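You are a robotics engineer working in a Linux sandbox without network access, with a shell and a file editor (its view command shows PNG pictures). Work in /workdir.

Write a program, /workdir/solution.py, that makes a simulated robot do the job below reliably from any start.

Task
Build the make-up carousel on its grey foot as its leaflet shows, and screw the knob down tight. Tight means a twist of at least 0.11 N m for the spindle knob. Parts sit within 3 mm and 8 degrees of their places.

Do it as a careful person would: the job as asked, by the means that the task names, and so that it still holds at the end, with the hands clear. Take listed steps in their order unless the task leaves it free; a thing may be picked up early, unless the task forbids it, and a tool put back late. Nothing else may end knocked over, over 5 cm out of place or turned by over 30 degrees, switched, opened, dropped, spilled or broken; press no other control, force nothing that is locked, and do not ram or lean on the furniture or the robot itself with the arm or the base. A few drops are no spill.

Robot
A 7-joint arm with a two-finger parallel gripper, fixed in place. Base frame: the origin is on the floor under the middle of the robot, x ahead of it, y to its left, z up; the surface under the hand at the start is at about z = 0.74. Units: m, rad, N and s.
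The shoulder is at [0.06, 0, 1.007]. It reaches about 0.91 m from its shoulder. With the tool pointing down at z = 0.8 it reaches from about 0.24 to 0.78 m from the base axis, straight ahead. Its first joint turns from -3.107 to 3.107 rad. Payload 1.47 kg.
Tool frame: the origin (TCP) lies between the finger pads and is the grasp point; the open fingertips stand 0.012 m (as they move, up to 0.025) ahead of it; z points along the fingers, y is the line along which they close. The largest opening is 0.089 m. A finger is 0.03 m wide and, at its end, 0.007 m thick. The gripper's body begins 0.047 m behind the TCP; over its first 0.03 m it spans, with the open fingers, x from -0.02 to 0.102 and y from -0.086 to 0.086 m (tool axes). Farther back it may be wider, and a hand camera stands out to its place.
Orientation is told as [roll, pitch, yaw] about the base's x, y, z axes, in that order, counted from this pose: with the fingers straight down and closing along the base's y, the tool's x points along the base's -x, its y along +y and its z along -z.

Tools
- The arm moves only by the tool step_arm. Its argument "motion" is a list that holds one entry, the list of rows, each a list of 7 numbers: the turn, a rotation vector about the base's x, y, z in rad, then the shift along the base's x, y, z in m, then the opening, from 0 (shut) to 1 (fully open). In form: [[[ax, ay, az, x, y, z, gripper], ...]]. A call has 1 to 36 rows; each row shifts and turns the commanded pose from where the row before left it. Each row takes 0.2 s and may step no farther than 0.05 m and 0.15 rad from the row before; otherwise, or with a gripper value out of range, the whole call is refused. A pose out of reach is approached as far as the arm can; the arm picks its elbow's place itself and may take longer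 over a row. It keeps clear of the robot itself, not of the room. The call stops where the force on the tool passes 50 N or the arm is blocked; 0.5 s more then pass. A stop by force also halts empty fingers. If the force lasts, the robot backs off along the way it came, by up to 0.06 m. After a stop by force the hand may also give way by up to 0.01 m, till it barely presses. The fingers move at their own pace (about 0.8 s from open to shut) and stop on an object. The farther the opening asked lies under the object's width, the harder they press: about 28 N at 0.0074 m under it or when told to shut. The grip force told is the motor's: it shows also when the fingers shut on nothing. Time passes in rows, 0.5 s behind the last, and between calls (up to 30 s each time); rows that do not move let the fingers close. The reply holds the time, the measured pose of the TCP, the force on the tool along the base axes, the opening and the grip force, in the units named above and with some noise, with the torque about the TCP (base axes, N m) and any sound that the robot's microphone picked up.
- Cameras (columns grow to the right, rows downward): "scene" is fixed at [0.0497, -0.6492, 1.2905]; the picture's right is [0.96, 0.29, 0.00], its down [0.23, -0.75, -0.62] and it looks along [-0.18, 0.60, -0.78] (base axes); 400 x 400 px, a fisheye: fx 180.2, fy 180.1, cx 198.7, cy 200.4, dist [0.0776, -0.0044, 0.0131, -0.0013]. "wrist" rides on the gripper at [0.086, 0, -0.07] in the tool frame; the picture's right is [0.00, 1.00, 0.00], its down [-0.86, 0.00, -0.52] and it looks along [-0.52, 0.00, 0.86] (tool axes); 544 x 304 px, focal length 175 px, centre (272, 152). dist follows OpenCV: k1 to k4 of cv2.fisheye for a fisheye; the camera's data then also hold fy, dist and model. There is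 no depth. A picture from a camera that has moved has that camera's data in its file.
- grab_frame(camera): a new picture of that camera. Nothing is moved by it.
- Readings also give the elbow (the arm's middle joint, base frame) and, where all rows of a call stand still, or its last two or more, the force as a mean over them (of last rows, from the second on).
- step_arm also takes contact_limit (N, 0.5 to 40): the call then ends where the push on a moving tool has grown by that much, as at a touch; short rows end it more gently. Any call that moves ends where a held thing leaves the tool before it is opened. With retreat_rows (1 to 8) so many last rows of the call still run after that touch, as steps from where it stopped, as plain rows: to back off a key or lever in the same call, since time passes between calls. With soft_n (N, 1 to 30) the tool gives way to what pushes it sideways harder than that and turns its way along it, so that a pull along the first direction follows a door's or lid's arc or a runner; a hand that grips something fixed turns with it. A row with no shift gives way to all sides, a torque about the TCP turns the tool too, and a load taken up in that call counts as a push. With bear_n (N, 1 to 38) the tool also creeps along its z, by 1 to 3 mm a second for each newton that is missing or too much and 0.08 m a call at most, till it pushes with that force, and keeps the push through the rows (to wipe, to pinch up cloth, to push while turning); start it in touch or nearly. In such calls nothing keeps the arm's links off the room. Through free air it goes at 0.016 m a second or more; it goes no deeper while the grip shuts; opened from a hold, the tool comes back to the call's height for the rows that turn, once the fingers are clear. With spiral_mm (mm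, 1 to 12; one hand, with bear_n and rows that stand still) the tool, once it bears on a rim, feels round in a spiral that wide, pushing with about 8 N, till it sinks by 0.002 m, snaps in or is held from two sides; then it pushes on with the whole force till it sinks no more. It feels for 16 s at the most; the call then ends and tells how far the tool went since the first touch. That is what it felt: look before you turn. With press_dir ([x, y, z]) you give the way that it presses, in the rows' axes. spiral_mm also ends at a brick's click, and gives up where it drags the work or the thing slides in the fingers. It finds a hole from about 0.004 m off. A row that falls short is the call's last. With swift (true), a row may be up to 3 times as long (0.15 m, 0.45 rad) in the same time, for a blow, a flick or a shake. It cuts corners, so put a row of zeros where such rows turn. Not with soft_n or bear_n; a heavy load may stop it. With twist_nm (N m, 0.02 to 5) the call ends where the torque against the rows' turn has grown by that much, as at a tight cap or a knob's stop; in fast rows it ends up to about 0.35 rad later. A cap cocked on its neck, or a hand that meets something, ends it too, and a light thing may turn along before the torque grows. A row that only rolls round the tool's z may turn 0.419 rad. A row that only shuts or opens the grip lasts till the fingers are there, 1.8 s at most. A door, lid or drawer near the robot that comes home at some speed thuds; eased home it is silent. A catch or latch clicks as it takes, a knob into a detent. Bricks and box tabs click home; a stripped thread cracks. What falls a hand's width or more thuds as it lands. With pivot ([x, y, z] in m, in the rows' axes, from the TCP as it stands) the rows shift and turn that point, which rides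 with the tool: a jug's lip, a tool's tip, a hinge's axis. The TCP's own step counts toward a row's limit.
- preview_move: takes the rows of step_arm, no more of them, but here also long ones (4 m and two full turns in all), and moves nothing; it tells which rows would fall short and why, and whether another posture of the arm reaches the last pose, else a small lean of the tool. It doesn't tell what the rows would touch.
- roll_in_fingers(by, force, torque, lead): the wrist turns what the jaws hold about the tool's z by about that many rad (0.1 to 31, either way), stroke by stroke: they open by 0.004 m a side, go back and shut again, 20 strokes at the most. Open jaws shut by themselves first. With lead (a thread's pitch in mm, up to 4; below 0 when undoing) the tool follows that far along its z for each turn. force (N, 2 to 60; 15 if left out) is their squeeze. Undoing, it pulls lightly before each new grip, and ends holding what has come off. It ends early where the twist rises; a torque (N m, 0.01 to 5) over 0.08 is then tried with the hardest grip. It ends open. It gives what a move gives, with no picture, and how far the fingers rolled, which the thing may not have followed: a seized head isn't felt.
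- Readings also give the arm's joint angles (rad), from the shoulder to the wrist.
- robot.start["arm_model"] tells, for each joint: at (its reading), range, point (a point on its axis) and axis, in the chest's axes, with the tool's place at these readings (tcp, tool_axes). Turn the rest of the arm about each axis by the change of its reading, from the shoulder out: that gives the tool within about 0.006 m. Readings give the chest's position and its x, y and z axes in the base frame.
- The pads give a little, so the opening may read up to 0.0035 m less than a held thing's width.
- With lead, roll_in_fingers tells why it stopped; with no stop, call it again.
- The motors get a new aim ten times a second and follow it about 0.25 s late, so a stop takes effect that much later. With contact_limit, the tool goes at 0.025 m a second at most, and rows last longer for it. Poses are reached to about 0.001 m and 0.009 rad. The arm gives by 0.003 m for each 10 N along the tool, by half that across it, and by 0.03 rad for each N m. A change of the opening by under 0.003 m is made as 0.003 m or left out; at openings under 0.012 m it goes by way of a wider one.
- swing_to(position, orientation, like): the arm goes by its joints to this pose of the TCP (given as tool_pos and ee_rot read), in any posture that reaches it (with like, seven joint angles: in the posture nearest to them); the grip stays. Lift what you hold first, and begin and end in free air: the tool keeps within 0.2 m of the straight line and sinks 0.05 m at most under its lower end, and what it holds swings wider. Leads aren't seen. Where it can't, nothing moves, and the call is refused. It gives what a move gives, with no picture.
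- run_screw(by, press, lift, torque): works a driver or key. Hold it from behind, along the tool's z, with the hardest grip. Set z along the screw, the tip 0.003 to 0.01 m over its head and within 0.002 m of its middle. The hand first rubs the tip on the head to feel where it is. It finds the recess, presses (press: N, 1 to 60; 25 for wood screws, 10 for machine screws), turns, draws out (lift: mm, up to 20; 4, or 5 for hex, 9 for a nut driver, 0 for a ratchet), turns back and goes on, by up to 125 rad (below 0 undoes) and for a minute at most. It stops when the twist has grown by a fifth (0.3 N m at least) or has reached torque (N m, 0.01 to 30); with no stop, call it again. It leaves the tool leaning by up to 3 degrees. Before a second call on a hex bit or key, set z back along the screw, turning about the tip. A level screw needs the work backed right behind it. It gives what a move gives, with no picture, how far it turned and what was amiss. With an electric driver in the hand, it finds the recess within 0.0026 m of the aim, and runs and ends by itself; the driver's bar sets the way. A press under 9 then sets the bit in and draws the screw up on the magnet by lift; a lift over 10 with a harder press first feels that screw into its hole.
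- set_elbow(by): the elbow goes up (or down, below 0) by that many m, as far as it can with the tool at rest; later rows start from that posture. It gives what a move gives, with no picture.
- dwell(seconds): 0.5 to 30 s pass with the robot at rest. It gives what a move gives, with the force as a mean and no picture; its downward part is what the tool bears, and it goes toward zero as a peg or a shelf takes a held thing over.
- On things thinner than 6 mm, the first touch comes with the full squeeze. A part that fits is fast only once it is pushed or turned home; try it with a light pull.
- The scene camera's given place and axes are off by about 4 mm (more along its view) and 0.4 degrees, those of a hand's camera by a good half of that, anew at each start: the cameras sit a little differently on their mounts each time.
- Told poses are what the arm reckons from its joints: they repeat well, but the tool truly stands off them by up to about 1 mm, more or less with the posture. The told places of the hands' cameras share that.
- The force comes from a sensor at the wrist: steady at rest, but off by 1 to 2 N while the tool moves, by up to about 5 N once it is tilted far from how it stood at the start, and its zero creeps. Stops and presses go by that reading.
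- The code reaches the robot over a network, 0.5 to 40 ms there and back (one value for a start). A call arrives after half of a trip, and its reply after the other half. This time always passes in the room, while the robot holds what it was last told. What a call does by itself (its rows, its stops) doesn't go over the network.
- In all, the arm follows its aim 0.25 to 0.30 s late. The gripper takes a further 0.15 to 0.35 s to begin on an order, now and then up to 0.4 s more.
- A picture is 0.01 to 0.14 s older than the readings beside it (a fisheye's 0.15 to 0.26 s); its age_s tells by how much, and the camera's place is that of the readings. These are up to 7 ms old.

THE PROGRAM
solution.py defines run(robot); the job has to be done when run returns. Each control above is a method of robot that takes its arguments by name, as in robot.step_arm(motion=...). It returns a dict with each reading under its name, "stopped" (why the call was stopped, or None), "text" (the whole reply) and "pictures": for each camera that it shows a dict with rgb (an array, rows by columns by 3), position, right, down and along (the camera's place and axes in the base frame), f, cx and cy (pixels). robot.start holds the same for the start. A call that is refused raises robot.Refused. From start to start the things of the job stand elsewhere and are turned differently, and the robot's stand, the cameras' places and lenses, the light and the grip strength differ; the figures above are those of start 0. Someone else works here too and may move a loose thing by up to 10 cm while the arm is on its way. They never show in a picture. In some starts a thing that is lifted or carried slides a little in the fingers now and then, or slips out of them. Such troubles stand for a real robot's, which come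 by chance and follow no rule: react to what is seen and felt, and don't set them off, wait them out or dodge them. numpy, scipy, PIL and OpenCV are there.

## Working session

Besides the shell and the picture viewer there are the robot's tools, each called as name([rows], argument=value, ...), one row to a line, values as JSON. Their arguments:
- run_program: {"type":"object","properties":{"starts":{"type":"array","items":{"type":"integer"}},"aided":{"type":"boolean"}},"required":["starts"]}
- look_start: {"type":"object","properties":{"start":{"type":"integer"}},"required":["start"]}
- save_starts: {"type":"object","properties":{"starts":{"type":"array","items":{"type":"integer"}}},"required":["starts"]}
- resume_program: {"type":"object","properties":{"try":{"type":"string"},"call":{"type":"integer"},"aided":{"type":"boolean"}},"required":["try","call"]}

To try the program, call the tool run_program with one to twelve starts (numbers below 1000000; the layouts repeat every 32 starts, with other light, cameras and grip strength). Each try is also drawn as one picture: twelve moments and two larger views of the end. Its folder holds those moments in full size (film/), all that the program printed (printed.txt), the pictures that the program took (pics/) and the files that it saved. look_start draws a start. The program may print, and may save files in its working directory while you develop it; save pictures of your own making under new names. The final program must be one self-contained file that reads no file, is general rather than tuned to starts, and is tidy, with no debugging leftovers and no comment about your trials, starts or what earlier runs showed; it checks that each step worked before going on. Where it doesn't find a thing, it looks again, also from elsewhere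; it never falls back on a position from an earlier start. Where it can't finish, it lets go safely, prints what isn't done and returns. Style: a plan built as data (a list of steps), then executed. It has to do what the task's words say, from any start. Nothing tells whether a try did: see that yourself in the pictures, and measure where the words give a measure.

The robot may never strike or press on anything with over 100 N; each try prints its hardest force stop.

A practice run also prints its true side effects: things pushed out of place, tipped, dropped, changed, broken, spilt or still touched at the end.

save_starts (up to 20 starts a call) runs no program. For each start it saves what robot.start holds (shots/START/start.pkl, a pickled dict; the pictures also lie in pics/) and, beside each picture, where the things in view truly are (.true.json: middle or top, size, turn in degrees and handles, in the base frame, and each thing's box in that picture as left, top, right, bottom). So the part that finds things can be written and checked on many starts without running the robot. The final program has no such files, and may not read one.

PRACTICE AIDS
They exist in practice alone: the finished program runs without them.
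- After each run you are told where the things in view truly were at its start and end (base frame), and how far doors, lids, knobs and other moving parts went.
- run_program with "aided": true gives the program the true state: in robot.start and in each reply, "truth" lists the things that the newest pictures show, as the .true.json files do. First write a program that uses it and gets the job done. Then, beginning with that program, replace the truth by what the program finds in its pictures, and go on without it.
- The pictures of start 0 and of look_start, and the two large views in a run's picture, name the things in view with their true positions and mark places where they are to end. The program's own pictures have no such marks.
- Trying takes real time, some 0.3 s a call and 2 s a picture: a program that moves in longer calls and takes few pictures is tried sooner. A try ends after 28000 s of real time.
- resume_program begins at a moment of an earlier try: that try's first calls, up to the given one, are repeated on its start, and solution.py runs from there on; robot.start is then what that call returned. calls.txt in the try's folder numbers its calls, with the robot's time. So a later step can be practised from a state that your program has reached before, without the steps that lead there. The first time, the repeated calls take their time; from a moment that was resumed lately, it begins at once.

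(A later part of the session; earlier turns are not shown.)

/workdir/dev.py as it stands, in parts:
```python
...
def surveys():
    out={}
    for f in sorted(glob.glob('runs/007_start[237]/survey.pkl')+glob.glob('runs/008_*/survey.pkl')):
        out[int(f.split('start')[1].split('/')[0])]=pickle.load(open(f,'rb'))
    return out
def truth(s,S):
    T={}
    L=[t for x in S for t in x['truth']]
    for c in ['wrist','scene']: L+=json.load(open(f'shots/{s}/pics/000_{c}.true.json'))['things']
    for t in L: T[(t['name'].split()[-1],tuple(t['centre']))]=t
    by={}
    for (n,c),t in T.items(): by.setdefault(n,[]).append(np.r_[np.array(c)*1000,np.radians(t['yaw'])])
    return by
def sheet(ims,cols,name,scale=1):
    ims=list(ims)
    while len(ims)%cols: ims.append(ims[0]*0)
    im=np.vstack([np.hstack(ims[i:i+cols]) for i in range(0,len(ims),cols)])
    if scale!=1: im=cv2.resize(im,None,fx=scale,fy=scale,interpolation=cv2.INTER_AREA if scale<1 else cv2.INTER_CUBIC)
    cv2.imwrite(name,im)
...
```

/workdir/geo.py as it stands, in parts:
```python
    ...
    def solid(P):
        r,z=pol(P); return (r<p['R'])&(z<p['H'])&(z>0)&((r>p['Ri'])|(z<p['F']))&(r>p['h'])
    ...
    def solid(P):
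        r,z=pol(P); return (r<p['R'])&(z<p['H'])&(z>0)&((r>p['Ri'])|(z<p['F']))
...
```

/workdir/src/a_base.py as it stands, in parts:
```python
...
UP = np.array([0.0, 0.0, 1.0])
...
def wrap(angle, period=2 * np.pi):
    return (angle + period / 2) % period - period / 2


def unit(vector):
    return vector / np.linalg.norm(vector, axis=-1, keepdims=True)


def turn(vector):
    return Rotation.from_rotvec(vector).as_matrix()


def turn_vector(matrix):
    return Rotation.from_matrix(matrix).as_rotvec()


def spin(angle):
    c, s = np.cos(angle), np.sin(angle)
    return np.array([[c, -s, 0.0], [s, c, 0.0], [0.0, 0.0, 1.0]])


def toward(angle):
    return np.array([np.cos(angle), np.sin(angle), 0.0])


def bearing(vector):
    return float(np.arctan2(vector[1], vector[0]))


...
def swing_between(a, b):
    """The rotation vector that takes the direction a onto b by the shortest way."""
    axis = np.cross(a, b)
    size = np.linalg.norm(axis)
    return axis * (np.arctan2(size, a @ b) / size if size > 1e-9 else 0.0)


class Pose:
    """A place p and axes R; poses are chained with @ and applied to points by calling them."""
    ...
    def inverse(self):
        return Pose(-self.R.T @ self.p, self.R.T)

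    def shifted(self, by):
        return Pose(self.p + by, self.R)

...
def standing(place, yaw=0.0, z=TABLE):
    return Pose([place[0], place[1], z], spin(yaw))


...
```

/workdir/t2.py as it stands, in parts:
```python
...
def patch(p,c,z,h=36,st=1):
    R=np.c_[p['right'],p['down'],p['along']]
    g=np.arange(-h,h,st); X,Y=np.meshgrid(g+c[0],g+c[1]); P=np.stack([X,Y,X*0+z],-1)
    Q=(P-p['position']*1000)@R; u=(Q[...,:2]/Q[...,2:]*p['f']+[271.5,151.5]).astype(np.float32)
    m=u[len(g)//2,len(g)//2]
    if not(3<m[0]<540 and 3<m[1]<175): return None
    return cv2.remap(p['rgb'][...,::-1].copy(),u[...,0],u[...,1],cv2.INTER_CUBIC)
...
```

View /workdir/v/a.png

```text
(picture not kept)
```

```bash
cd /workdir
cat > src/c_shapes.py <<'EOF'


# ---------------------------------------------------------------- the shapes of the parts and of the hand

def ring(radius, z, middle=(0, 0)):
    count = int(np.clip(2.2 * radius, 16, 120))
    angles = np.arange(count) * 2 * np.pi / count
    c, s, zero = np.cos(angles), np.sin(angles), np.zeros(count)
    return np.c_[middle[0] + radius * c, middle[1] + radius * s, zero + z, -s, c, zero]


def stroke(a, b):
    a, b = np.array(a, float), np.array(b, float)
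    length = np.linalg.norm(b - a)
    steps = np.linspace(1.5, length - 1.5, int(max(3, length / 2.5)))[:, None]
    return np.c_[a + steps * unit(b - a), np.tile(unit(b - a), (len(steps), 1))]


def repeated(count, edges, first=0.0):
    spins = [spin(first + k * 2 * np.pi / count) for k in range(count)]
    return [np.c_[edge[:, :3] @ R.T, edge[:, 3:] @ R.T] for R in spins for edge in edges]


def tube(points, inner, outer, low, high):
    radius = np.hypot(points[..., 0], points[..., 1])
    return (radius >= inner) & (radius < outer) & (points[..., 2] > low) & (points[..., 2] < high)


def folded(points, count, first=0.0):
    """Points turned into the sector about +x of a shape with count equal sectors."""
    angle = wrap(np.arctan2(points[..., 1], points[..., 0]) - first, 2 * np.pi / count)
    radius = np.hypot(points[..., 0], points[..., 1])
    return np.stack([radius * np.cos(angle), radius * np.sin(angle), points[..., 2]], -1)


class Shape:
    """A part's solid, its sharp edges (point and tangent) and its round walls (radius, low, high)."""

    def __init__(self, name, radius, height, order, solid, edges, walls=()):
        self.name, self.radius, self.height, self.order, self.solid, self.walls = name, radius, height, order, solid, walls
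        self.edges = np.vstack(edges) if edges else np.zeros((0, 6))
        span = np.arange(-radius + 0.5, radius, 2.0)
        lattice = np.stack(np.meshgrid(span, span, np.arange(0.5, height, 2.0)), -1)
        inside = solid(lattice)
        self.cloud = lattice[inside & ~ndimage.binary_erosion(inside)]

    def outline(self, eye):
        """All edges that may show from the point eye, in the shape's axes."""
        edges = [self.edges]
        for radius, low, high in self.walls:
            spread = np.arccos(min(1.0, radius / max(np.hypot(eye[0], eye[1]), 1e-6)))
            for side in (bearing(eye) - spread, bearing(eye) + spread):
                edges.append(stroke(radius * toward(side) + low * UP, radius * toward(side) + high * UP))
        return np.vstack(edges)


class Sphere(Shape):
    def outline(self, eye):
        middle = self.radius * UP
        R = turn(swing_between(UP, unit(eye - middle)))
        circle = ring(self.radius, 0.0)
        return np.c_[circle[:, :3] @ R.T + middle, circle[:, 3:] @ R.T]


PLATE, SEAT_TOP, SEAT_CIRCLE, SPINDLE_STEP, SPINDLE_TOP = 10.0, 18.0, 48.0, 134.0, 144.0
DISH_FLOOR, COLUMN_SHOULDER, GROOVE_ROOT, DECK_FLOOR, HOLE_CIRCLE, CUP_STEP = 4.0, 85.4, 9.0, 4.5, 44.0, 20.0
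DIVIDER_OUTLINE = np.array([(-36, 0), (36, 0), (36, 33), (21.5, 52.5), (4, 60), (-36, 60)], float)

FOOT = Shape(
    "foot", 70.0, SPINDLE_TOP, 6,
    lambda P: (tube(P, 0, 70, 0, PLATE) | tube(P, 0, 5, 0, SPINDLE_STEP) | tube(P, 0, 4, 0, SPINDLE_TOP)
               | tube(folded(P, 6) - [SEAT_CIRCLE, 0, 0], 9, 11.5, 0, SEAT_TOP)),
    [ring(70, PLATE), ring(70, 0)] + repeated(6, [ring(r, SEAT_TOP, (SEAT_CIRCLE, 0)) for r in (9, 11.5)]),
    [(5, PLATE, SPINDLE_STEP), (4, SPINDLE_STEP, SPINDLE_TOP)])
BALL = Sphere("ball", 8.0, 16.0, 0, lambda P: np.linalg.norm(P - 8 * UP, axis=-1) < 8, [])
DISH = Shape(
    "dish", 85.0, 24.0, 0,
    lambda P: tube(P, 5.3, 85, 0, DISH_FLOOR) | tube(P, 82, 85, 0, 24),
    [ring(85, 24), ring(82, 24), ring(82, DISH_FLOOR), ring(85, 0), ring(5.3, DISH_FLOOR), ring(5.3, 0)])
COLUMN = Shape(
    "column", 20.0, 91.0, 4,
    lambda P: ((tube(P, 5.3, 20, 0, COLUMN_SHOULDER) & ((np.abs(P[..., :2]).min(-1) > 2.2) | tube(P, 0, GROOVE_ROOT, 0, 91)))
               | (tube(P, 5.3, 20, 0, 91) & (np.abs(P[..., :2]).max(-1) < 8.5))),
    [edge[np.abs(edge[:, :2]).min(1) > 3.5] for edge in (ring(20, COLUMN_SHOULDER), ring(20, 0))] + [ring(5.3, 91)]
    + repeated(4, [stroke((8.5, -8.5, 91), (8.5, 8.5, 91))]
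               + [stroke((GROOVE_ROOT, y, COLUMN_SHOULDER), (20, y, COLUMN_SHOULDER)) for y in (-2.2, 2.2)]
               + [stroke((19.9, y, 0), (19.9, y, COLUMN_SHOULDER)) for y in (-2.2, 2.2)]),
    [(20, 0, COLUMN_SHOULDER)])
DIVIDER = Shape(
    "divider", 36.0, 60.0, 1,
    lambda P: ((np.abs(P[..., 0]) < 36) & (np.abs(P[..., 1]) < 2) & (P[..., 2] > 0)
               & (P[..., 2] < np.interp(P[..., 0], *DIVIDER_OUTLINE[:1:-1].T))),
    [stroke((a[0], y, a[1]), (b[0], y, b[1])) for a, b in zip(DIVIDER_OUTLINE, np.roll(DIVIDER_OUTLINE, -1, 0)) for y in (-2, 2)]
    + [stroke((x, -2.5, z), (x, 2.5, z)) for x, z in DIVIDER_OUTLINE])
DECK = Shape(
    "deck", 70.0, 16.0, 4,
    lambda P: (tube(P, 66.7, 69.8, 0, 16)
               | (tube(P, 0, 69.8, 0, DECK_FLOOR) & (np.abs(P[..., :2]).max(-1) > 8.8)
                  & ~tube(folded(P, 4, np.pi / 4) - [HOLE_CIRCLE, 0, 0], 0, 17, 0, 16))),
    [ring(69.8, 16), ring(66.7, 16), ring(66.7, DECK_FLOOR), ring(69.8, 0)]
    + repeated(4, [ring(17, z, (HOLE_CIRCLE, 0)) for z in (0, DECK_FLOOR)], np.pi / 4)
    + repeated(4, [stroke((8.8, -8.8, z), (8.8, 8.8, z)) for z in (0, DECK_FLOOR)]))
COLLAR = Shape(
    "collar", 14.0, 10.0, 0, lambda P: tube(P, 5.5, 14, 0, 10),
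    [ring(14, 10), ring(14, 0), ring(5.5, 10)], [(14, 0, 10)])
KNOB = Shape(
    "knob", 15.0, 27.0, 0,
    lambda P: tube(P, 0, 8, 0, 10) | tube(P, 0, np.minimum(14.8, 39 - P[..., 2]), 10, 27),
    [ring(12, 27), ring(14.8, 24), ring(14.8, 10), ring(8, 0)], [(14.8, 10, 24), (8, 0, 10)])
CUP = Shape(
    "cup", 19.2, 45.0, 0,
    lambda P: tube(P, 0, 16.5, 0, 3) | tube(P, 14, 16.5, 0, CUP_STEP + 2) | tube(P, 16.5, 19.2, CUP_STEP, 45),
    [ring(19.2, 45), ring(16.6, 45), ring(19.2, CUP_STEP), ring(16.5, 0)], [(19.2, CUP_STEP, 45), (16.5, 0, CUP_STEP)])


def fingertip(opening):
    """How far the fingertips stand ahead of the TCP; they swing on links 55 mm long."""
    return np.sqrt(55.0 ** 2 - (opening / 2 - 9) ** 2) - 30.0


def hand_blocks(opening):
    """The hand as blocks in the tool's axes, each between two rectangles (x0, x1, y0, y1, z)."""
    pad, tip = opening / 2, fingertip(opening)
    finger = [(-15, 15, pad, pad + 7, tip), (-15.5, 15.5, pad, pad + 9, tip - 30), (-16, 16, pad + 2, pad + 21, tip - 42),
              (-18, 18, pad + 4, pad + 41, tip - 58), (-18, 18, pad, pad + 41, tip - 70), (-20, 20, 10, 56, -92)]
    mirrored = [(x0, x1, -y1, -y0, z) for x0, x1, y0, y1, z in finger]
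    body = [(-20, 20, -30, 30, -66), (-38, 38, -52, 52, -78), (-40, 40, -55, 55, -150), (-50, 50, -50, 50, -160), (-50, 50, -50, 50, -290)]
    camera = [(95, 106, -24, 24, -57), (62, 112, -24, 24, -80), (30, 112, -24, 24, -110)]
    return [pair for chain in (finger, mirrored, body, camera) for pair in zip(chain, chain[1:])]


def block_points(block, spacing):
    """Points on the faces of a block; its corners alone where the spacing is wide."""
    a, b = np.array(block, float)
    sizes = np.array([max(a[1] - a[0], b[1] - b[0]), max(a[3] - a[2], b[3] - b[2]), abs(a[4] - b[4])])
    steps = np.stack(np.meshgrid(*[np.linspace(0, 1, int(np.ceil(size / spacing)) + 1) for size in sizes]), -1).reshape(-1, 3)
    u, v, w = steps[((steps == 0) | (steps == 1)).any(1)].T
    x0, x1, y0, y1, z = (a + w[:, None] * (b - a)).T
    return np.c_[x0 + u * (x1 - x0), y0 + v * (y1 - y0), z]
EOF
cat > src/d_vision.py <<'EOF'


# ---------------------------------------------------------------- pictures, and fitting shapes to their edges

def camera_pose(picture):
    axes = np.c_[picture["right"], picture["down"], picture["along"]]
    return Pose(1000 * np.array(picture["position"]), Rotation.from_matrix(axes).as_matrix())


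def tones(rgb):
    """Red and blue against green, and brightness, as logarithms: shade changes the last alone."""
    red, green, blue = np.moveaxis(np.log(np.asarray(rgb, np.float32) + 8), -1, 0)
    return np.stack([red - green, blue - green, green], -1)


def step(value, low, high):
    return np.clip((value - low) / (high - low), 0, 1)


class Camera:
    """What is learnt about the hand's camera: its true seat on the mount and the table's colour in it."""

    def __init__(self, picture, tool):
        self.mount = tool.inverse() @ camera_pose(picture)
        self.seat = Pose()
        self.wood_samples = []
        self.wood = np.array([0.2, -0.33, 5.1], np.float32)

    def learn_wood(self, rgb):
        seen = tones(rgb[:170:3, ::3]).reshape(-1, 3)
        red, blue, light = seen.T
        self.wood_samples.append(seen[(red > 0) & (red < 0.36) & (blue < -0.15) & (blue > -0.55) & (light > 4.7)])
        samples = np.vstack(self.wood_samples)
        if len(samples) > 300:
            self.wood = np.median(samples, 0)


class View:
    """One picture of the hand's camera."""

    def __init__(self, picture, camera, opening):
        self.camera, self.opening = camera, opening
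        self.rgb = np.asarray(picture["rgb"])
        self.focal, self.centre = picture["f"], np.array([picture["cx"], picture["cy"]]) - 0.5
        self.told = camera_pose(picture)
        self.tool = self.told @ camera.mount.inverse()
        smooth = cv2.GaussianBlur(self.rgb.astype(np.float32), (0, 0), 0.6)
        self.signal = smooth @ np.float32([[0.3, 1.2, 0], [0.5, -1.2, -1.2], [0.2, 0, 1.2]]) / float(np.exp(camera.wood[2]))
        self.clear = self.past_the_hand()

    @property
    def pose(self):
        return self.told @ self.camera.seat

    def past_the_hand(self):
        mask = np.zeros(self.rgb.shape[:2], np.uint8)
        for block in hand_blocks(self.opening)[:10]:
            corners = self.project(self.tool(block_points(block, 1e3)))[0]
            cv2.fillConvexPoly(mask, cv2.convexHull(np.round(corners).astype(np.int32)), 1)
        mask[int(0.86 * len(mask)):] = 1
        return 1 - cv2.dilate(mask, np.ones((5, 5), np.uint8), borderType=cv2.BORDER_CONSTANT, borderValue=1)

    def project(self, points):
        local = self.pose.inverse()(points)
        depth = np.maximum(local[..., 2], 1.0)
        return local[..., :2] / depth[..., None] * self.focal + self.centre, depth

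    def pick(self, image, pixels, mode=cv2.INTER_LINEAR):
        """The image's values at rows of pixels; zero outside of it."""
        pixels = np.clip(pixels, -9, 9999).astype(np.float32)
        values = cv2.remap(image, pixels.reshape(-1, pixels.shape[-2], 2), None, mode)
        return values.reshape(pixels.shape[:-1] + image.shape[2:])

    def shows(self, pixels):
        return self.pick(self.clear, pixels, cv2.INTER_NEAREST) > 0

    def colours(self):
        """For each pixel, how much it looks like each of the materials on the table."""
        smooth = cv2.GaussianBlur(self.rgb.astype(np.float32), (0, 0), 0.8)
        red, blue, light = np.moveaxis(tones(smooth) - self.camera.wood, -1, 0)
        warm = red + 0.45 * np.maximum(blue, -0.05)
        warm = np.where(smooth[..., 0] > 243, np.maximum(warm, 0), warm)
        lit = step(light, -1.9, -1.5)
        neutral = step(-np.abs(warm + 0.07), -0.17, -0.12)
        return {
            "wood": step(-np.abs(warm), -0.11, -0.07) * step(-blue, -0.17, -0.11) * step(blue, -0.33, -0.25) * step(light, -1.2, -0.9),
            "brown": step(warm, 0.08, 0.13) * step(-blue, -0.28, -0.2) * step(blue, -0.2, -0.1) * step(-light, 0.1, 0.3) * lit,
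            "green": step(-red, 0.33, 0.45) * step(-blue, -0.36, -0.28) * lit,
            "pink": step(warm, 0.1, 0.2) * step(blue, 0.18, 0.28),
            "grey": step(blue, 0.14, 0.24) * step(-blue, -0.52, -0.44) * neutral * lit,
            "white": step(blue, 0.1, 0.2) * neutral * step(light, -0.15, 0.12),
            "black": step(blue, 0.04, 0.14) * step(-warm, -0.15, -0.08) * step(-light, 0.25, 0.55),
            "brass": np.maximum(step(-blue, 0.14, 0.3) * lit, step(smooth[..., 1], 225, 245) * step(light, 0.2, 0.3)),
            "steel": np.clip(0.6 * blue - red, -0.3, 0.5),
        }


def hidden(points, eye, bodies):
    """Which points are screened from the eye by one of the bodies (shape, pose)."""
    rays = points[:, None] + unit(eye - points)[:, None] * np.r_[np.arange(1.5, 40, 1.5), np.arange(40, 200, 2.5)][:, None]
    screened = np.zeros(len(points), bool)
    for shape, pose in bodies:
        local = pose.inverse()(rays)
        near = (np.abs(local[..., :2]).max(-1) < shape.radius) & (local[..., 2] > 0) & (local[..., 2] < shape.height)
        inside = np.zeros(near.shape, bool)
        inside[near] = shape.solid(local[near])
        screened |= inside.any(1)
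    return screened


def seen_edges(view, shape, pose, others=()):
    """The shape's edges (in its own axes) that the view shows."""
    eye = view.pose.p
    edges = shape.outline(pose.inverse()(eye))
    points = pose(edges[:, :3])
    keep = view.shows(view.project(points)[0])
    keep[keep] = ~hidden(points[keep], eye, [(shape, pose), *others])
    return edges[keep]


def edge_normals(view, pose, edges):
    points = pose(edges[:, :3])
    pixels = view.project(points)[0]
    along = unit(view.project(points + 0.1 * edges[:, 3:] @ pose.R.T)[0] - pixels + 1e-12)
    return points, pixels, np.c_[-along[:, 1], along[:, 0]]


def strength(contrast):
    return contrast ** 2 / (contrast ** 2 + 0.07 ** 2)


def search(views, shape, pose, span, yaws=(0.0,), others=()):
    """The level shift within span, and the turn among yaws, at which the shape's edges show best."""
    spacing = max(0.8, 0.7 * min(view.project(pose.p[None])[1][0] / view.focal for view in views))
    steps = np.arange(-np.ceil(span / spacing), np.ceil(span / spacing) + 1) * spacing
    shifts = np.array([(x, y, 0) for x in steps for y in steps if np.hypot(x, y) <= span + spacing / 2])
    best = (-1.0, pose)
    for yaw in yaws:
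        turned, total, count = Pose(pose.p, spin(yaw) @ pose.R), np.zeros(len(shifts)), 1e-9
        for view in views:
            edges = seen_edges(view, shape, turned, others)
            if len(edges):
                points, _, normals = edge_normals(view, turned, edges[::1 + len(edges) // 200])
                pixels = view.project(points + shifts[:, None])[0]
                change = view.pick(view.signal, pixels + 0.6 * normals) - view.pick(view.signal, pixels - 0.6 * normals)
                total += (np.sqrt(np.minimum(np.linalg.norm(change, axis=-1), 0.3)) * view.shows(pixels)).sum(1)
                count += len(points)
        if total.max() / count > best[0]:
            best = (total.max() / count, turned.shifted(shifts[total.argmax()]))
    return best[1]


def match(view, pose, edges, reach):
    """For each edge point: how far off the picture's edge is (pixels), how clear it is, and how the pixel moves with the point."""
    points, pixels, normals = edge_normals(view, pose, edges)
    offsets = np.arange(-reach - 1, reach + 1.01, 0.25)
    profile = view.pick(view.signal, pixels[:, None] + offsets[:, None] * normals[:, None], cv2.INTER_CUBIC)
    contrast = np.linalg.norm(profile[:, 4:] - profile[:, :-4], axis=-1)
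    before, here, after, offsets = contrast[:, :-2], contrast[:, 1:-1], contrast[:, 2:], offsets[3:-3]
    merit = (here > before) * (here >= after) * np.sqrt(here) * np.exp(-(offsets / reach) ** 2)
    best = (np.arange(len(points)), merit.argmax(1))
    error = offsets[best[1]] + 0.125 * (before - after)[best] / np.minimum((before - 2 * here + after)[best], -1e-9)
    weight = strength(here[best]) * (merit[best] > 0)
    slope = np.c_[normals * view.focal, -(normals * (pixels - view.centre)).sum(1)] / view.project(points)[1][:, None]
    return points, np.where(weight > 0, error, 0.0), weight, slope @ view.pose.R.T


LEVEL = (5, 5, 1e-3, 1e-5, 1e-5, 0.2)
REACHES = (3, 2.5, 2, 1.5, 1.5, 1.2, 1.2)


def fit(views, bodies, slack=LEVEL, others=(), reaches=REACHES, frame=None, camera_slack=None):
    """Moves the bodies (shape, pose) onto their edges in the views, and with camera_slack the camera on its mount too.

    slack is the expected error of each pose: a shift and a turn in the axes of frame, about its origin.
    Gives the new poses and, for each, the share of its edges that the pictures confirm.
    """
    camera, poses = views[0].camera, [pose for _, pose in bodies]
    stiffness = 1 / np.r_[np.tile(slack, len(bodies)), camera_slack or (1e-6,) * 6] ** 2
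    moved = np.zeros(len(stiffness))
    for number, reach in enumerate(reaches):
        if number in (0, len(reaches) // 2):
            edges = [[seen_edges(view, shape, pose, others) for view in views] for (shape, _), pose in zip(bodies, poses)]
        matrix, vector, support = np.diag(stiffness), -stiffness * moved, np.zeros((len(bodies), 2))
        frames = [frame or Pose(pose.p) for pose in poses]
        for k, (pose, about) in enumerate(zip(poses, frames)):
            for view, visible in zip(views, edges[k]):
                if len(visible):
                    points, error, weight, slope = match(view, pose, visible, reach)
                    support[k] += (weight * (np.abs(error) < 0.8)).sum(), len(error)
                    weight = weight / (1 + (3 * error / reach) ** 2) ** 2 / 0.6 ** 2
                    rows = np.zeros((len(error), len(moved)))
                    rows[:, 6 * k:6 * k + 6] = np.c_[slope @ about.R, np.cross(points - about.p, slope) @ about.R]
                    rows[:, -6:] = -np.c_[slope @ view.pose.R, np.cross(points - view.pose.p, slope) @ view.pose.R]
                    matrix += rows.T @ (rows * weight[:, None])
                    vector += rows.T @ (weight * error)
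        change = np.linalg.solve(matrix, vector)
        moved += change
        nudges = [Pose(part[:3], turn(part[3:])) for part in change.reshape(-1, 6)]
        poses = [about @ nudge @ about.inverse() @ pose for about, nudge, pose in zip(frames, nudges, poses)]
        if camera_slack:
            camera.seat = camera.seat @ nudges[-1]
    return poses, support[:, 0] / np.maximum(support[:, 1], 12)
EOF
cat >> dev.py <<'EOF'
def load(files='a_base c_shapes d_vision', subs=()):
    src=''.join(open(f'src/{f}.py').read() for f in files.split())
    for a,b in subs:
        assert a in src, a
        src=src.replace(a,b)
    ns={}; exec(compile(src,'sol','exec'),ns); return ns
def views_of(ns,S):
    r=S[0]['reply']; R=ns['Rotation'].from_euler('xyz',r['ee_rot']).as_matrix()@ns['FINGERS_DOWN']
    cam=ns['Camera'](S[0]['pic'],ns['Pose'](1000*np.array(r['tool_pos']),R))
    for x in S[:8]: cam.learn_wood(x['pic']['rgb'])
    return cam,[ns['View'](x['pic'],cam,1000*x['reply']['opening']) for x in S]
def overlay(ns,view,bodies,size=440,label='',others=(),pad=14):
    U=[view.project(p(e[:,:3]))[0] for s,p in bodies for e in [ns['seen_edges'](view,s,p,others)] if len(e)]
    u=np.vstack(U) if U else np.array([[200,100.],[340,240]])
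    lo=u.min(0);hi=u.max(0);c=(lo+hi)/2;k=(size-20)/((hi-lo).max()+pad)
    M=np.array([[k,0,size/2-k*c[0]],[0,k,size/2-k*c[1]]]); im=cv2.warpAffine(view.rgb[...,::-1],M,(size,size),flags=cv2.INTER_CUBIC)
    for x in (u-c)*k+size/2: cv2.circle(im,tuple(np.round(x*8).astype(int)),9,(255,0,0),-1,cv2.LINE_AA,3)
    cv2.putText(im,label,(5,15),0,.5,(0,0,255)); return im
EOF
cat > t3.py <<'EOF'
from dev import *
import time
ns=load(); globals().update(ns)
SS=surveys(); ims=[]
for s,S in SS.items():
    if len(S)<11: continue
    cam,V=views_of(ns,S); T=truth(s,S); t0=time.time()
    t=T['foot'][0]; F=search(V[8:],FOOT,standing(t,t[3]),4)
    (F,),q=fit(V[8:],[(FOOT,F)],camera_slack=(2.5,)*3+(.005,)*3,reaches=(5,4,3,3,2,2,1.5,1.5,1.2,1.2))
    a=np.r_[cam.seat.p,turn_vector(cam.seat.R)*1e3]
    B=[(FOOT,F)]+[(sh,standing(T[sh.name][0],T[sh.name][0][3])) for sh in (DISH,DECK)]
    P,q=fit(V,B,camera_slack=(2.5,)*3+(.005,)*3)
    print(s,np.round(a,1),np.round(np.r_[cam.seat.p,turn_vector(cam.seat.R)*1e3],1),q.round(2),np.round(P[0].p[:2]-t[:2],1),np.round(P[1].p[:2]-T['dish'][0][:2],1),round(time.time()-t0,1))
    if s in(0,12): ims+=[overlay(ns,V[i],[(FOOT,P[0])]) for i in (8,9,10)]
    if s==0:
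        Fi=pickle.load(open('runs/007_start0/fingers.pkl','rb'))
        out=[]
        for x in [S[8],Fi[1]]:
            v=View(x['pic'],cam,1000*x['reply']['opening']); im=cv2.resize(np.uint8(255*(v.rgb[...,::-1]/255)**.6),None,fx=2,fy=2)
            c,_=cv2.findContours(cv2.resize(v.clear,None,fx=2,fy=2,interpolation=0),cv2.RETR_LIST,cv2.CHAIN_APPROX_NONE); cv2.drawContours(im,c,-1,(0,0,255),1); out.append(im[320:,214:874])
top=np.hstack(out)
sheet(ims,3,'v/a.png'); cv2.imwrite('v/a.png',np.vstack([top,cv2.imread('v/a.png')]))
EOF
python3 t3.py
```

```text
0 [  0.5  -1.7   1.2 -12.   -0.6  -0.7] [ 0.5  1.   1.7 -2.  -0.4 -2.7] [0.71 0.66 0.78] [ 0.1 -0.1] [0.4 0.4] 0.5
1 [-1.6 -2.4 -1.8 -7.   0.7  1.1] [-0.8 -0.6 -1.4 -0.  -2.7  1.1] [0.67 0.63 0.77] [ 0.2 -0.8] [-0.5 -1.4] 0.5
12 [ 0.2 -0.4  0.7  1.4  0.4  0. ] [-0.1 -0.2  1.7  4.4  1.2  0.7] [0.51 0.5  0.67] [ 0.6 -1.4] [ 0.1 -0.9] 0.5
14 [-2.1  1.1 -2.1  0.5 -2.7 -0.6] [-2.5  1.3 -1.4  2.8 -0.7 -2.7] [0.69 0.67 0.79] [0.  0.9] [-0.4  1.2] 0.5
18 [ -1.3  -0.8  -2.4 -10.8  -3.2  -1.2] [-1.3  0.2 -2.1 -6.7 -3.  -2.1] [0.74 0.72 0.82] [-0.2  0.6] [-0.4  0.3] 0.6
19 [  0.1  -0.2  -2.7 -10.    0.3   0.1] [ 0.2  1.9 -2.5 -1.9 -0.3  2.3] [0.65 0.62 0.73] [-0.2 -1.1] [ 0.1 -0.7] 0.5
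22 [ 0.7 -2.3 -1.  -8.8  1.4  0.5] [ 0.4 -0.3 -0.6 -1.   2.7  2.5] [0.66 0.66 0.76] [-0.2  1.7] [-0.5  1. ] 0.6
25 [-0.1 -0.4 -2.5  2.6  0.7  0.4] [-0.4 -1.2 -1.9  2.3  2.4  0.1] [0.53 0.54 0.68] [-0.3  0.8] [-0.3  1.2] 0.6
27 [ 0.4 -0.9 -0.1 -9.1  0.  -0.1] [ 0.9  1.9  1.   2.6 -2.5 -0.6] [0.75 0.74 0.83] [-0.   0.7] [-0.   0.3] 0.6
31 [ 0.5 -0.8 -1.3 -6.2  2.6  1.3] [ 0.5  2.5 -0.3  6.5  2.6 -0.5] [0.76 0.71 0.83] [-0.2 -0.7] [-0.4 -0.3] 0.6
4 [-1.2 -2.1  2.2 -8.   1.1  1.1] [-1.1 -0.4  2.5 -1.6  0.6  0.4] [0.54 0.55 0.68] [0.1 0.2] [ 0.8 -0.1] 0.5
8 [-0.5  0.3 -6.1  4.6  0.8  0.7] [-0.3 -1.  -5.3  2.8  0.5 -1.3] [0.54 0.55 0.69] [ 0.6 -0.7] [ 0.7 -0.4] 0.6
```

View /workdir/v/a.png

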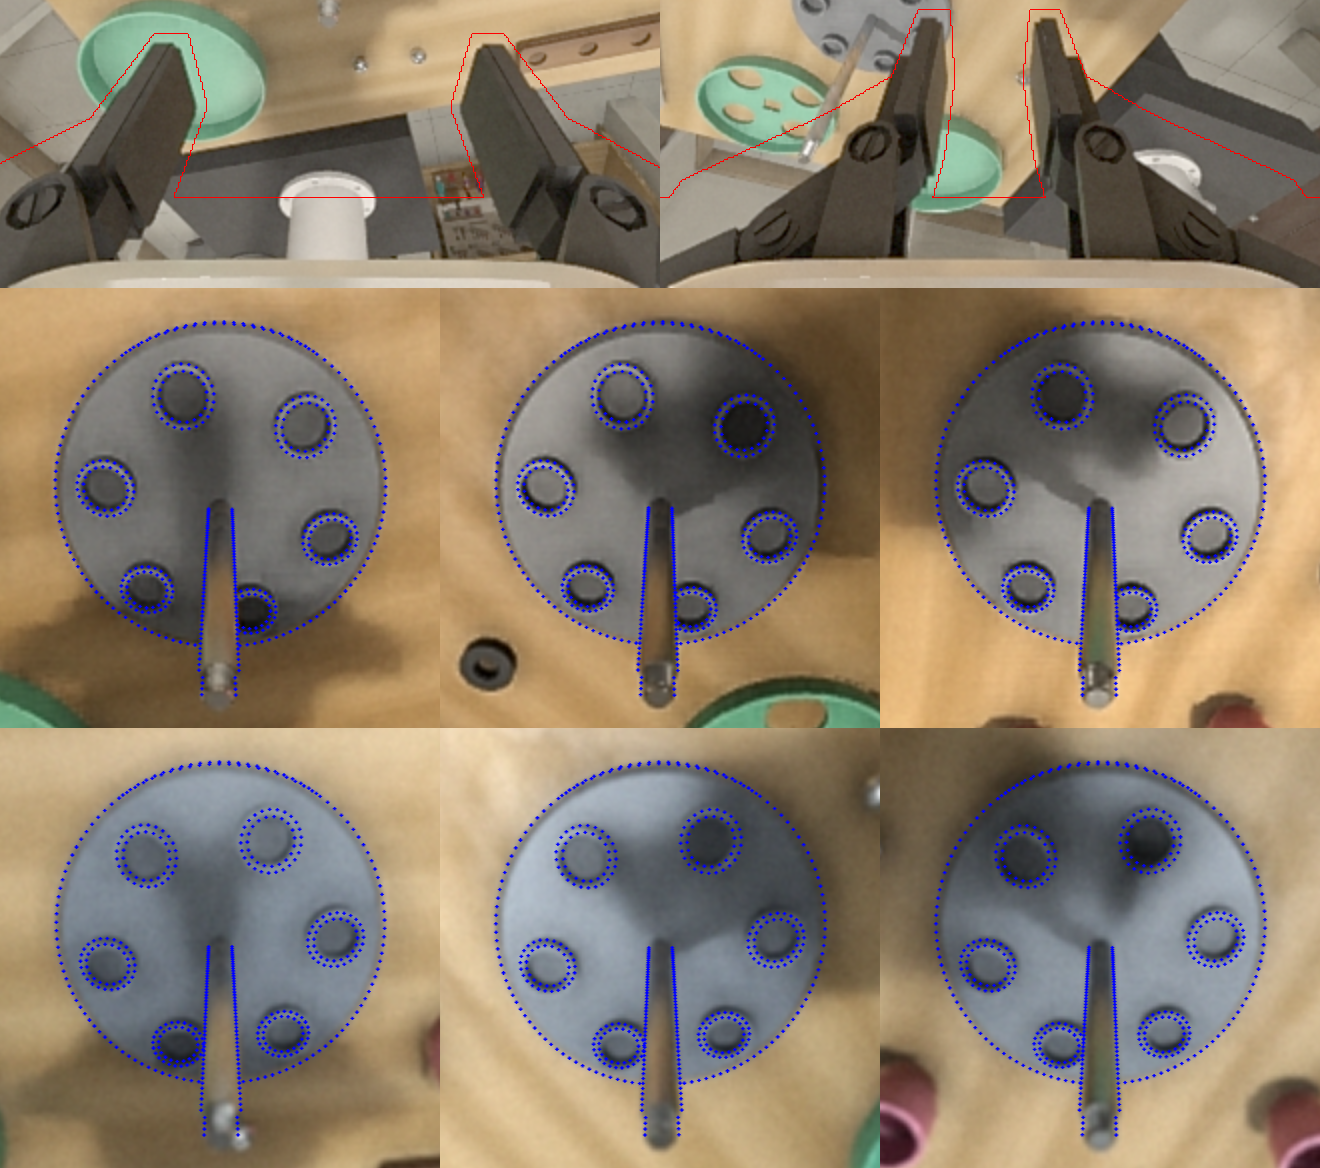

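```bash
cd /workdir && ls -la && cat src/a_base.py src/b_arm.py
```

```text
total 84
drwxr-xr-x  9 agent agent 4096 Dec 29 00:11 .
drwxr-xr-x 22 root  root  4096 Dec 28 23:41 ..
drwxr-xr-x  2 agent agent 4096 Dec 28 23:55 data
-rw-r--r--  1 agent agent 2125 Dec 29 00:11 dev.py
-rw-r--r--  1 agent agent  196 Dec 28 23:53 e0.pkl
-rw-r--r--  1 agent agent 7236 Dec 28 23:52 geo.py
-rw-r--r--  1 agent agent 1372 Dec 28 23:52 geo2.py
-rw-r--r--  1 agent agent 2125 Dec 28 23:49 lib0.py
drwxr-xr-x  2 agent agent 4096 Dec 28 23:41 pics
drwxr-xr-x 22 agent agent 4096 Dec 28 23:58 runs
drwxr-xr-x 34 agent agent 4096 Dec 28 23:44 shots
-rw-r--r--  1 agent agent 6878 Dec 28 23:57 solution.py
drwxr-xr-x  2 agent agent 4096 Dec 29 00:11 src
drwxr-xr-x  3 agent agent 4096 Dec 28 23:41 start0
-rw-r--r--  1 agent agent 2064 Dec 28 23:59 t1.py
-rw-r--r--  1 agent agent  826 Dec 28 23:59 t2.py
-rw-r--r--  1 agent agent 1353 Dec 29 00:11 t3.py
drwxr-xr-x  2 agent agent 4096 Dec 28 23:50 v
import numpy as np
import cv2
from scipy import ndimage
from scipy.spatial.transform import Rotation

# Lengths are in millimetres and angles in radians, except in the calls to the robot.
TABLE = 740.0
SHOULDER = np.array([60.0, 0.0, 1007.0])
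UP = np.array([0.0, 0.0, 1.0])
FINGERS_DOWN = np.diag([-1.0, 1.0, -1.0])
FULL_OPENING = 89.0
CAMERA_PLACE = np.array([86.2, 0.0, -70.2])
CAMERA_AXES = np.array([[0.0, -0.8551, -0.5185], [1.0, 0.0, 0.0], [0.0, -0.5185, 0.8551]])


class Trouble(Exception):
    """A step did not go as planned."""


def wrap(angle, period=2 * np.pi):
    return (angle + period / 2) % period - period / 2


def unit(vector):
    return vector / np.linalg.norm(vector, axis=-1, keepdims=True)


def turn(vector):
    return Rotation.from_rotvec(vector).as_matrix()


def turn_vector(matrix):
    return Rotation.from_matrix(matrix).as_rotvec()


def spin(angle):
    c, s = np.cos(angle), np.sin(angle)
    return np.array([[c, -s, 0.0], [s, c, 0.0], [0.0, 0.0, 1.0]])


def toward(angle):
    return np.array([np.cos(angle), np.sin(angle), 0.0])


def bearing(vector):
    return float(np.arctan2(vector[1], vector[0]))


def apart(a, b):
    """Distance between two points, seen from above."""
    return float(np.hypot(a[0] - b[0], a[1] - b[1]))


def azimuth(point):
    return bearing(np.asarray(point)[:2] - SHOULDER[:2])


def swing_between(a, b):
    """The rotation vector that takes the direction a onto b by the shortest way."""
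    axis = np.cross(a, b)
    size = np.linalg.norm(axis)
    return axis * (np.arctan2(size, a @ b) / size if size > 1e-9 else 0.0)


class Pose:
    """A place p and axes R; poses are chained with @ and applied to points by calling them."""

    def __init__(self, p=(0, 0, 0), R=None):
        self.p = np.array(p, float)
        self.R = np.eye(3) if R is None else np.array(R, float)

    def __matmul__(self, other):
        return Pose(self.p + self.R @ other.p, self.R @ other.R)

    def __call__(self, points):
        return np.asarray(points, float) @ self.R.T + self.p

    def inverse(self):
        return Pose(-self.R.T @ self.p, self.R.T)

    def shifted(self, by):
        return Pose(self.p + by, self.R)

    def at_height(self, z):
        return Pose([self.p[0], self.p[1], z], self.R)

    @property
    def yaw(self):
        return bearing(self.R[:, 0])

    @property
    def tilt(self):
        return float(np.arccos(np.clip(self.R[2, 2], -1, 1)))


def standing(place, yaw=0.0, z=TABLE):
    return Pose([place[0], place[1], z], spin(yaw))


def hand_axes(heading, pitch=0.0, roll=0.0):
    """Tool axes with the camera looking along heading; pitch swings the fingertips that way."""
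    return spin(heading) @ turn([0, -pitch, 0]) @ turn([roll, 0, 0]) @ FINGERS_DOWN


def heading_and_lean(R):
    lean = swing_between(-UP, R[:, 2])
    return bearing(-(turn(-lean) @ R)[:, 0]), lean


# ---------------------------------------------------------------- the arm

ROW_SHIFT, ROW_TURN, MOST_ROWS = 45.0, 0.14, 36


class Arm:
    """Moves the tool and keeps track of its commanded and its measured pose."""

    def __init__(self, robot):
        self.robot = robot
        self.jaws = FULL_OPENING
        self.note(robot.start)
        self.aim = self.pose

    def note(self, reply):
        self.reply = reply
        R = Rotation.from_euler("xyz", reply["ee_rot"]).as_matrix() @ FINGERS_DOWN
        self.pose = Pose(1000 * np.array(reply["tool_pos"]), R)
        self.force = np.array(reply["wrist_force"])
        self.opening = 1000 * reply["opening"]
        self.roll = reply["joint angles"][6]

    def rows(self, poses):
        rows, last = [], self.aim
        for pose in poses:
            rows.append([*turn_vector(pose.R @ last.R.T), *(pose.p - last.p) / 1000, self.jaws / FULL_OPENING])
            last = pose
        return [[float(x) for x in row] for row in rows]

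    def follow(self, poses, **options):
        """Goes through the poses, one a row; tells whether the last one was reached."""
        for first in range(0, len(poses), MOST_ROWS):
            part = poses[first:first + MOST_ROWS]
            self.note(self.robot.step_arm(motion=[self.rows(part)], **options))
            if self.reply["stopped"] or "commanded pose" in self.reply["text"] or "short" in self.reply["text"]:
                self.aim = self.pose
                return False
            self.aim = part[-1]
        return True

    def line(self, goal, step=ROW_SHIFT, start=None):
        start = start or self.aim
        shift, rotation = goal.p - start.p, turn_vector(goal.R @ start.R.T)
        count = int(max(1, np.ceil(np.linalg.norm(shift) / step), np.ceil(np.linalg.norm(rotation) / ROW_TURN)))
        return [Pose(start.p + shift * t, turn(rotation * t) @ start.R) for t in np.arange(1, count + 1) / count]

    def arc(self, goal, start=None):
        """A way round the shoulder on which the wrist stays within its range."""
        ends = []
        for pose in (start or self.aim, goal):
            heading, lean = heading_and_lean(pose.R)
            side = azimuth(pose.p)
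            ends.append(np.r_[apart(pose.p, SHOULDER), side, pose.p[2], (heading - side) % (2 * np.pi), spin(-side) @ lean])
        ends[0][3] = np.pi - self.roll + wrap(ends[0][3] - np.pi + self.roll)
        for count in range(1, 200):
            poses = []
            for t in np.arange(count + 1) / count:
                radius, side, z, twist, *lean = ends[0] + t * (ends[1] - ends[0])
                place = SHOULDER * [1, 1, 0] + radius * toward(side) + z * UP
                poses.append(Pose(place, turn(spin(side) @ lean) @ hand_axes(side + twist)))
            if count > abs(ends[1][3] - ends[0][3]) and all(len(self.line(b, start=a)) == 1 for a, b in zip(poses, poses[1:])):
                return poses[1:]
```

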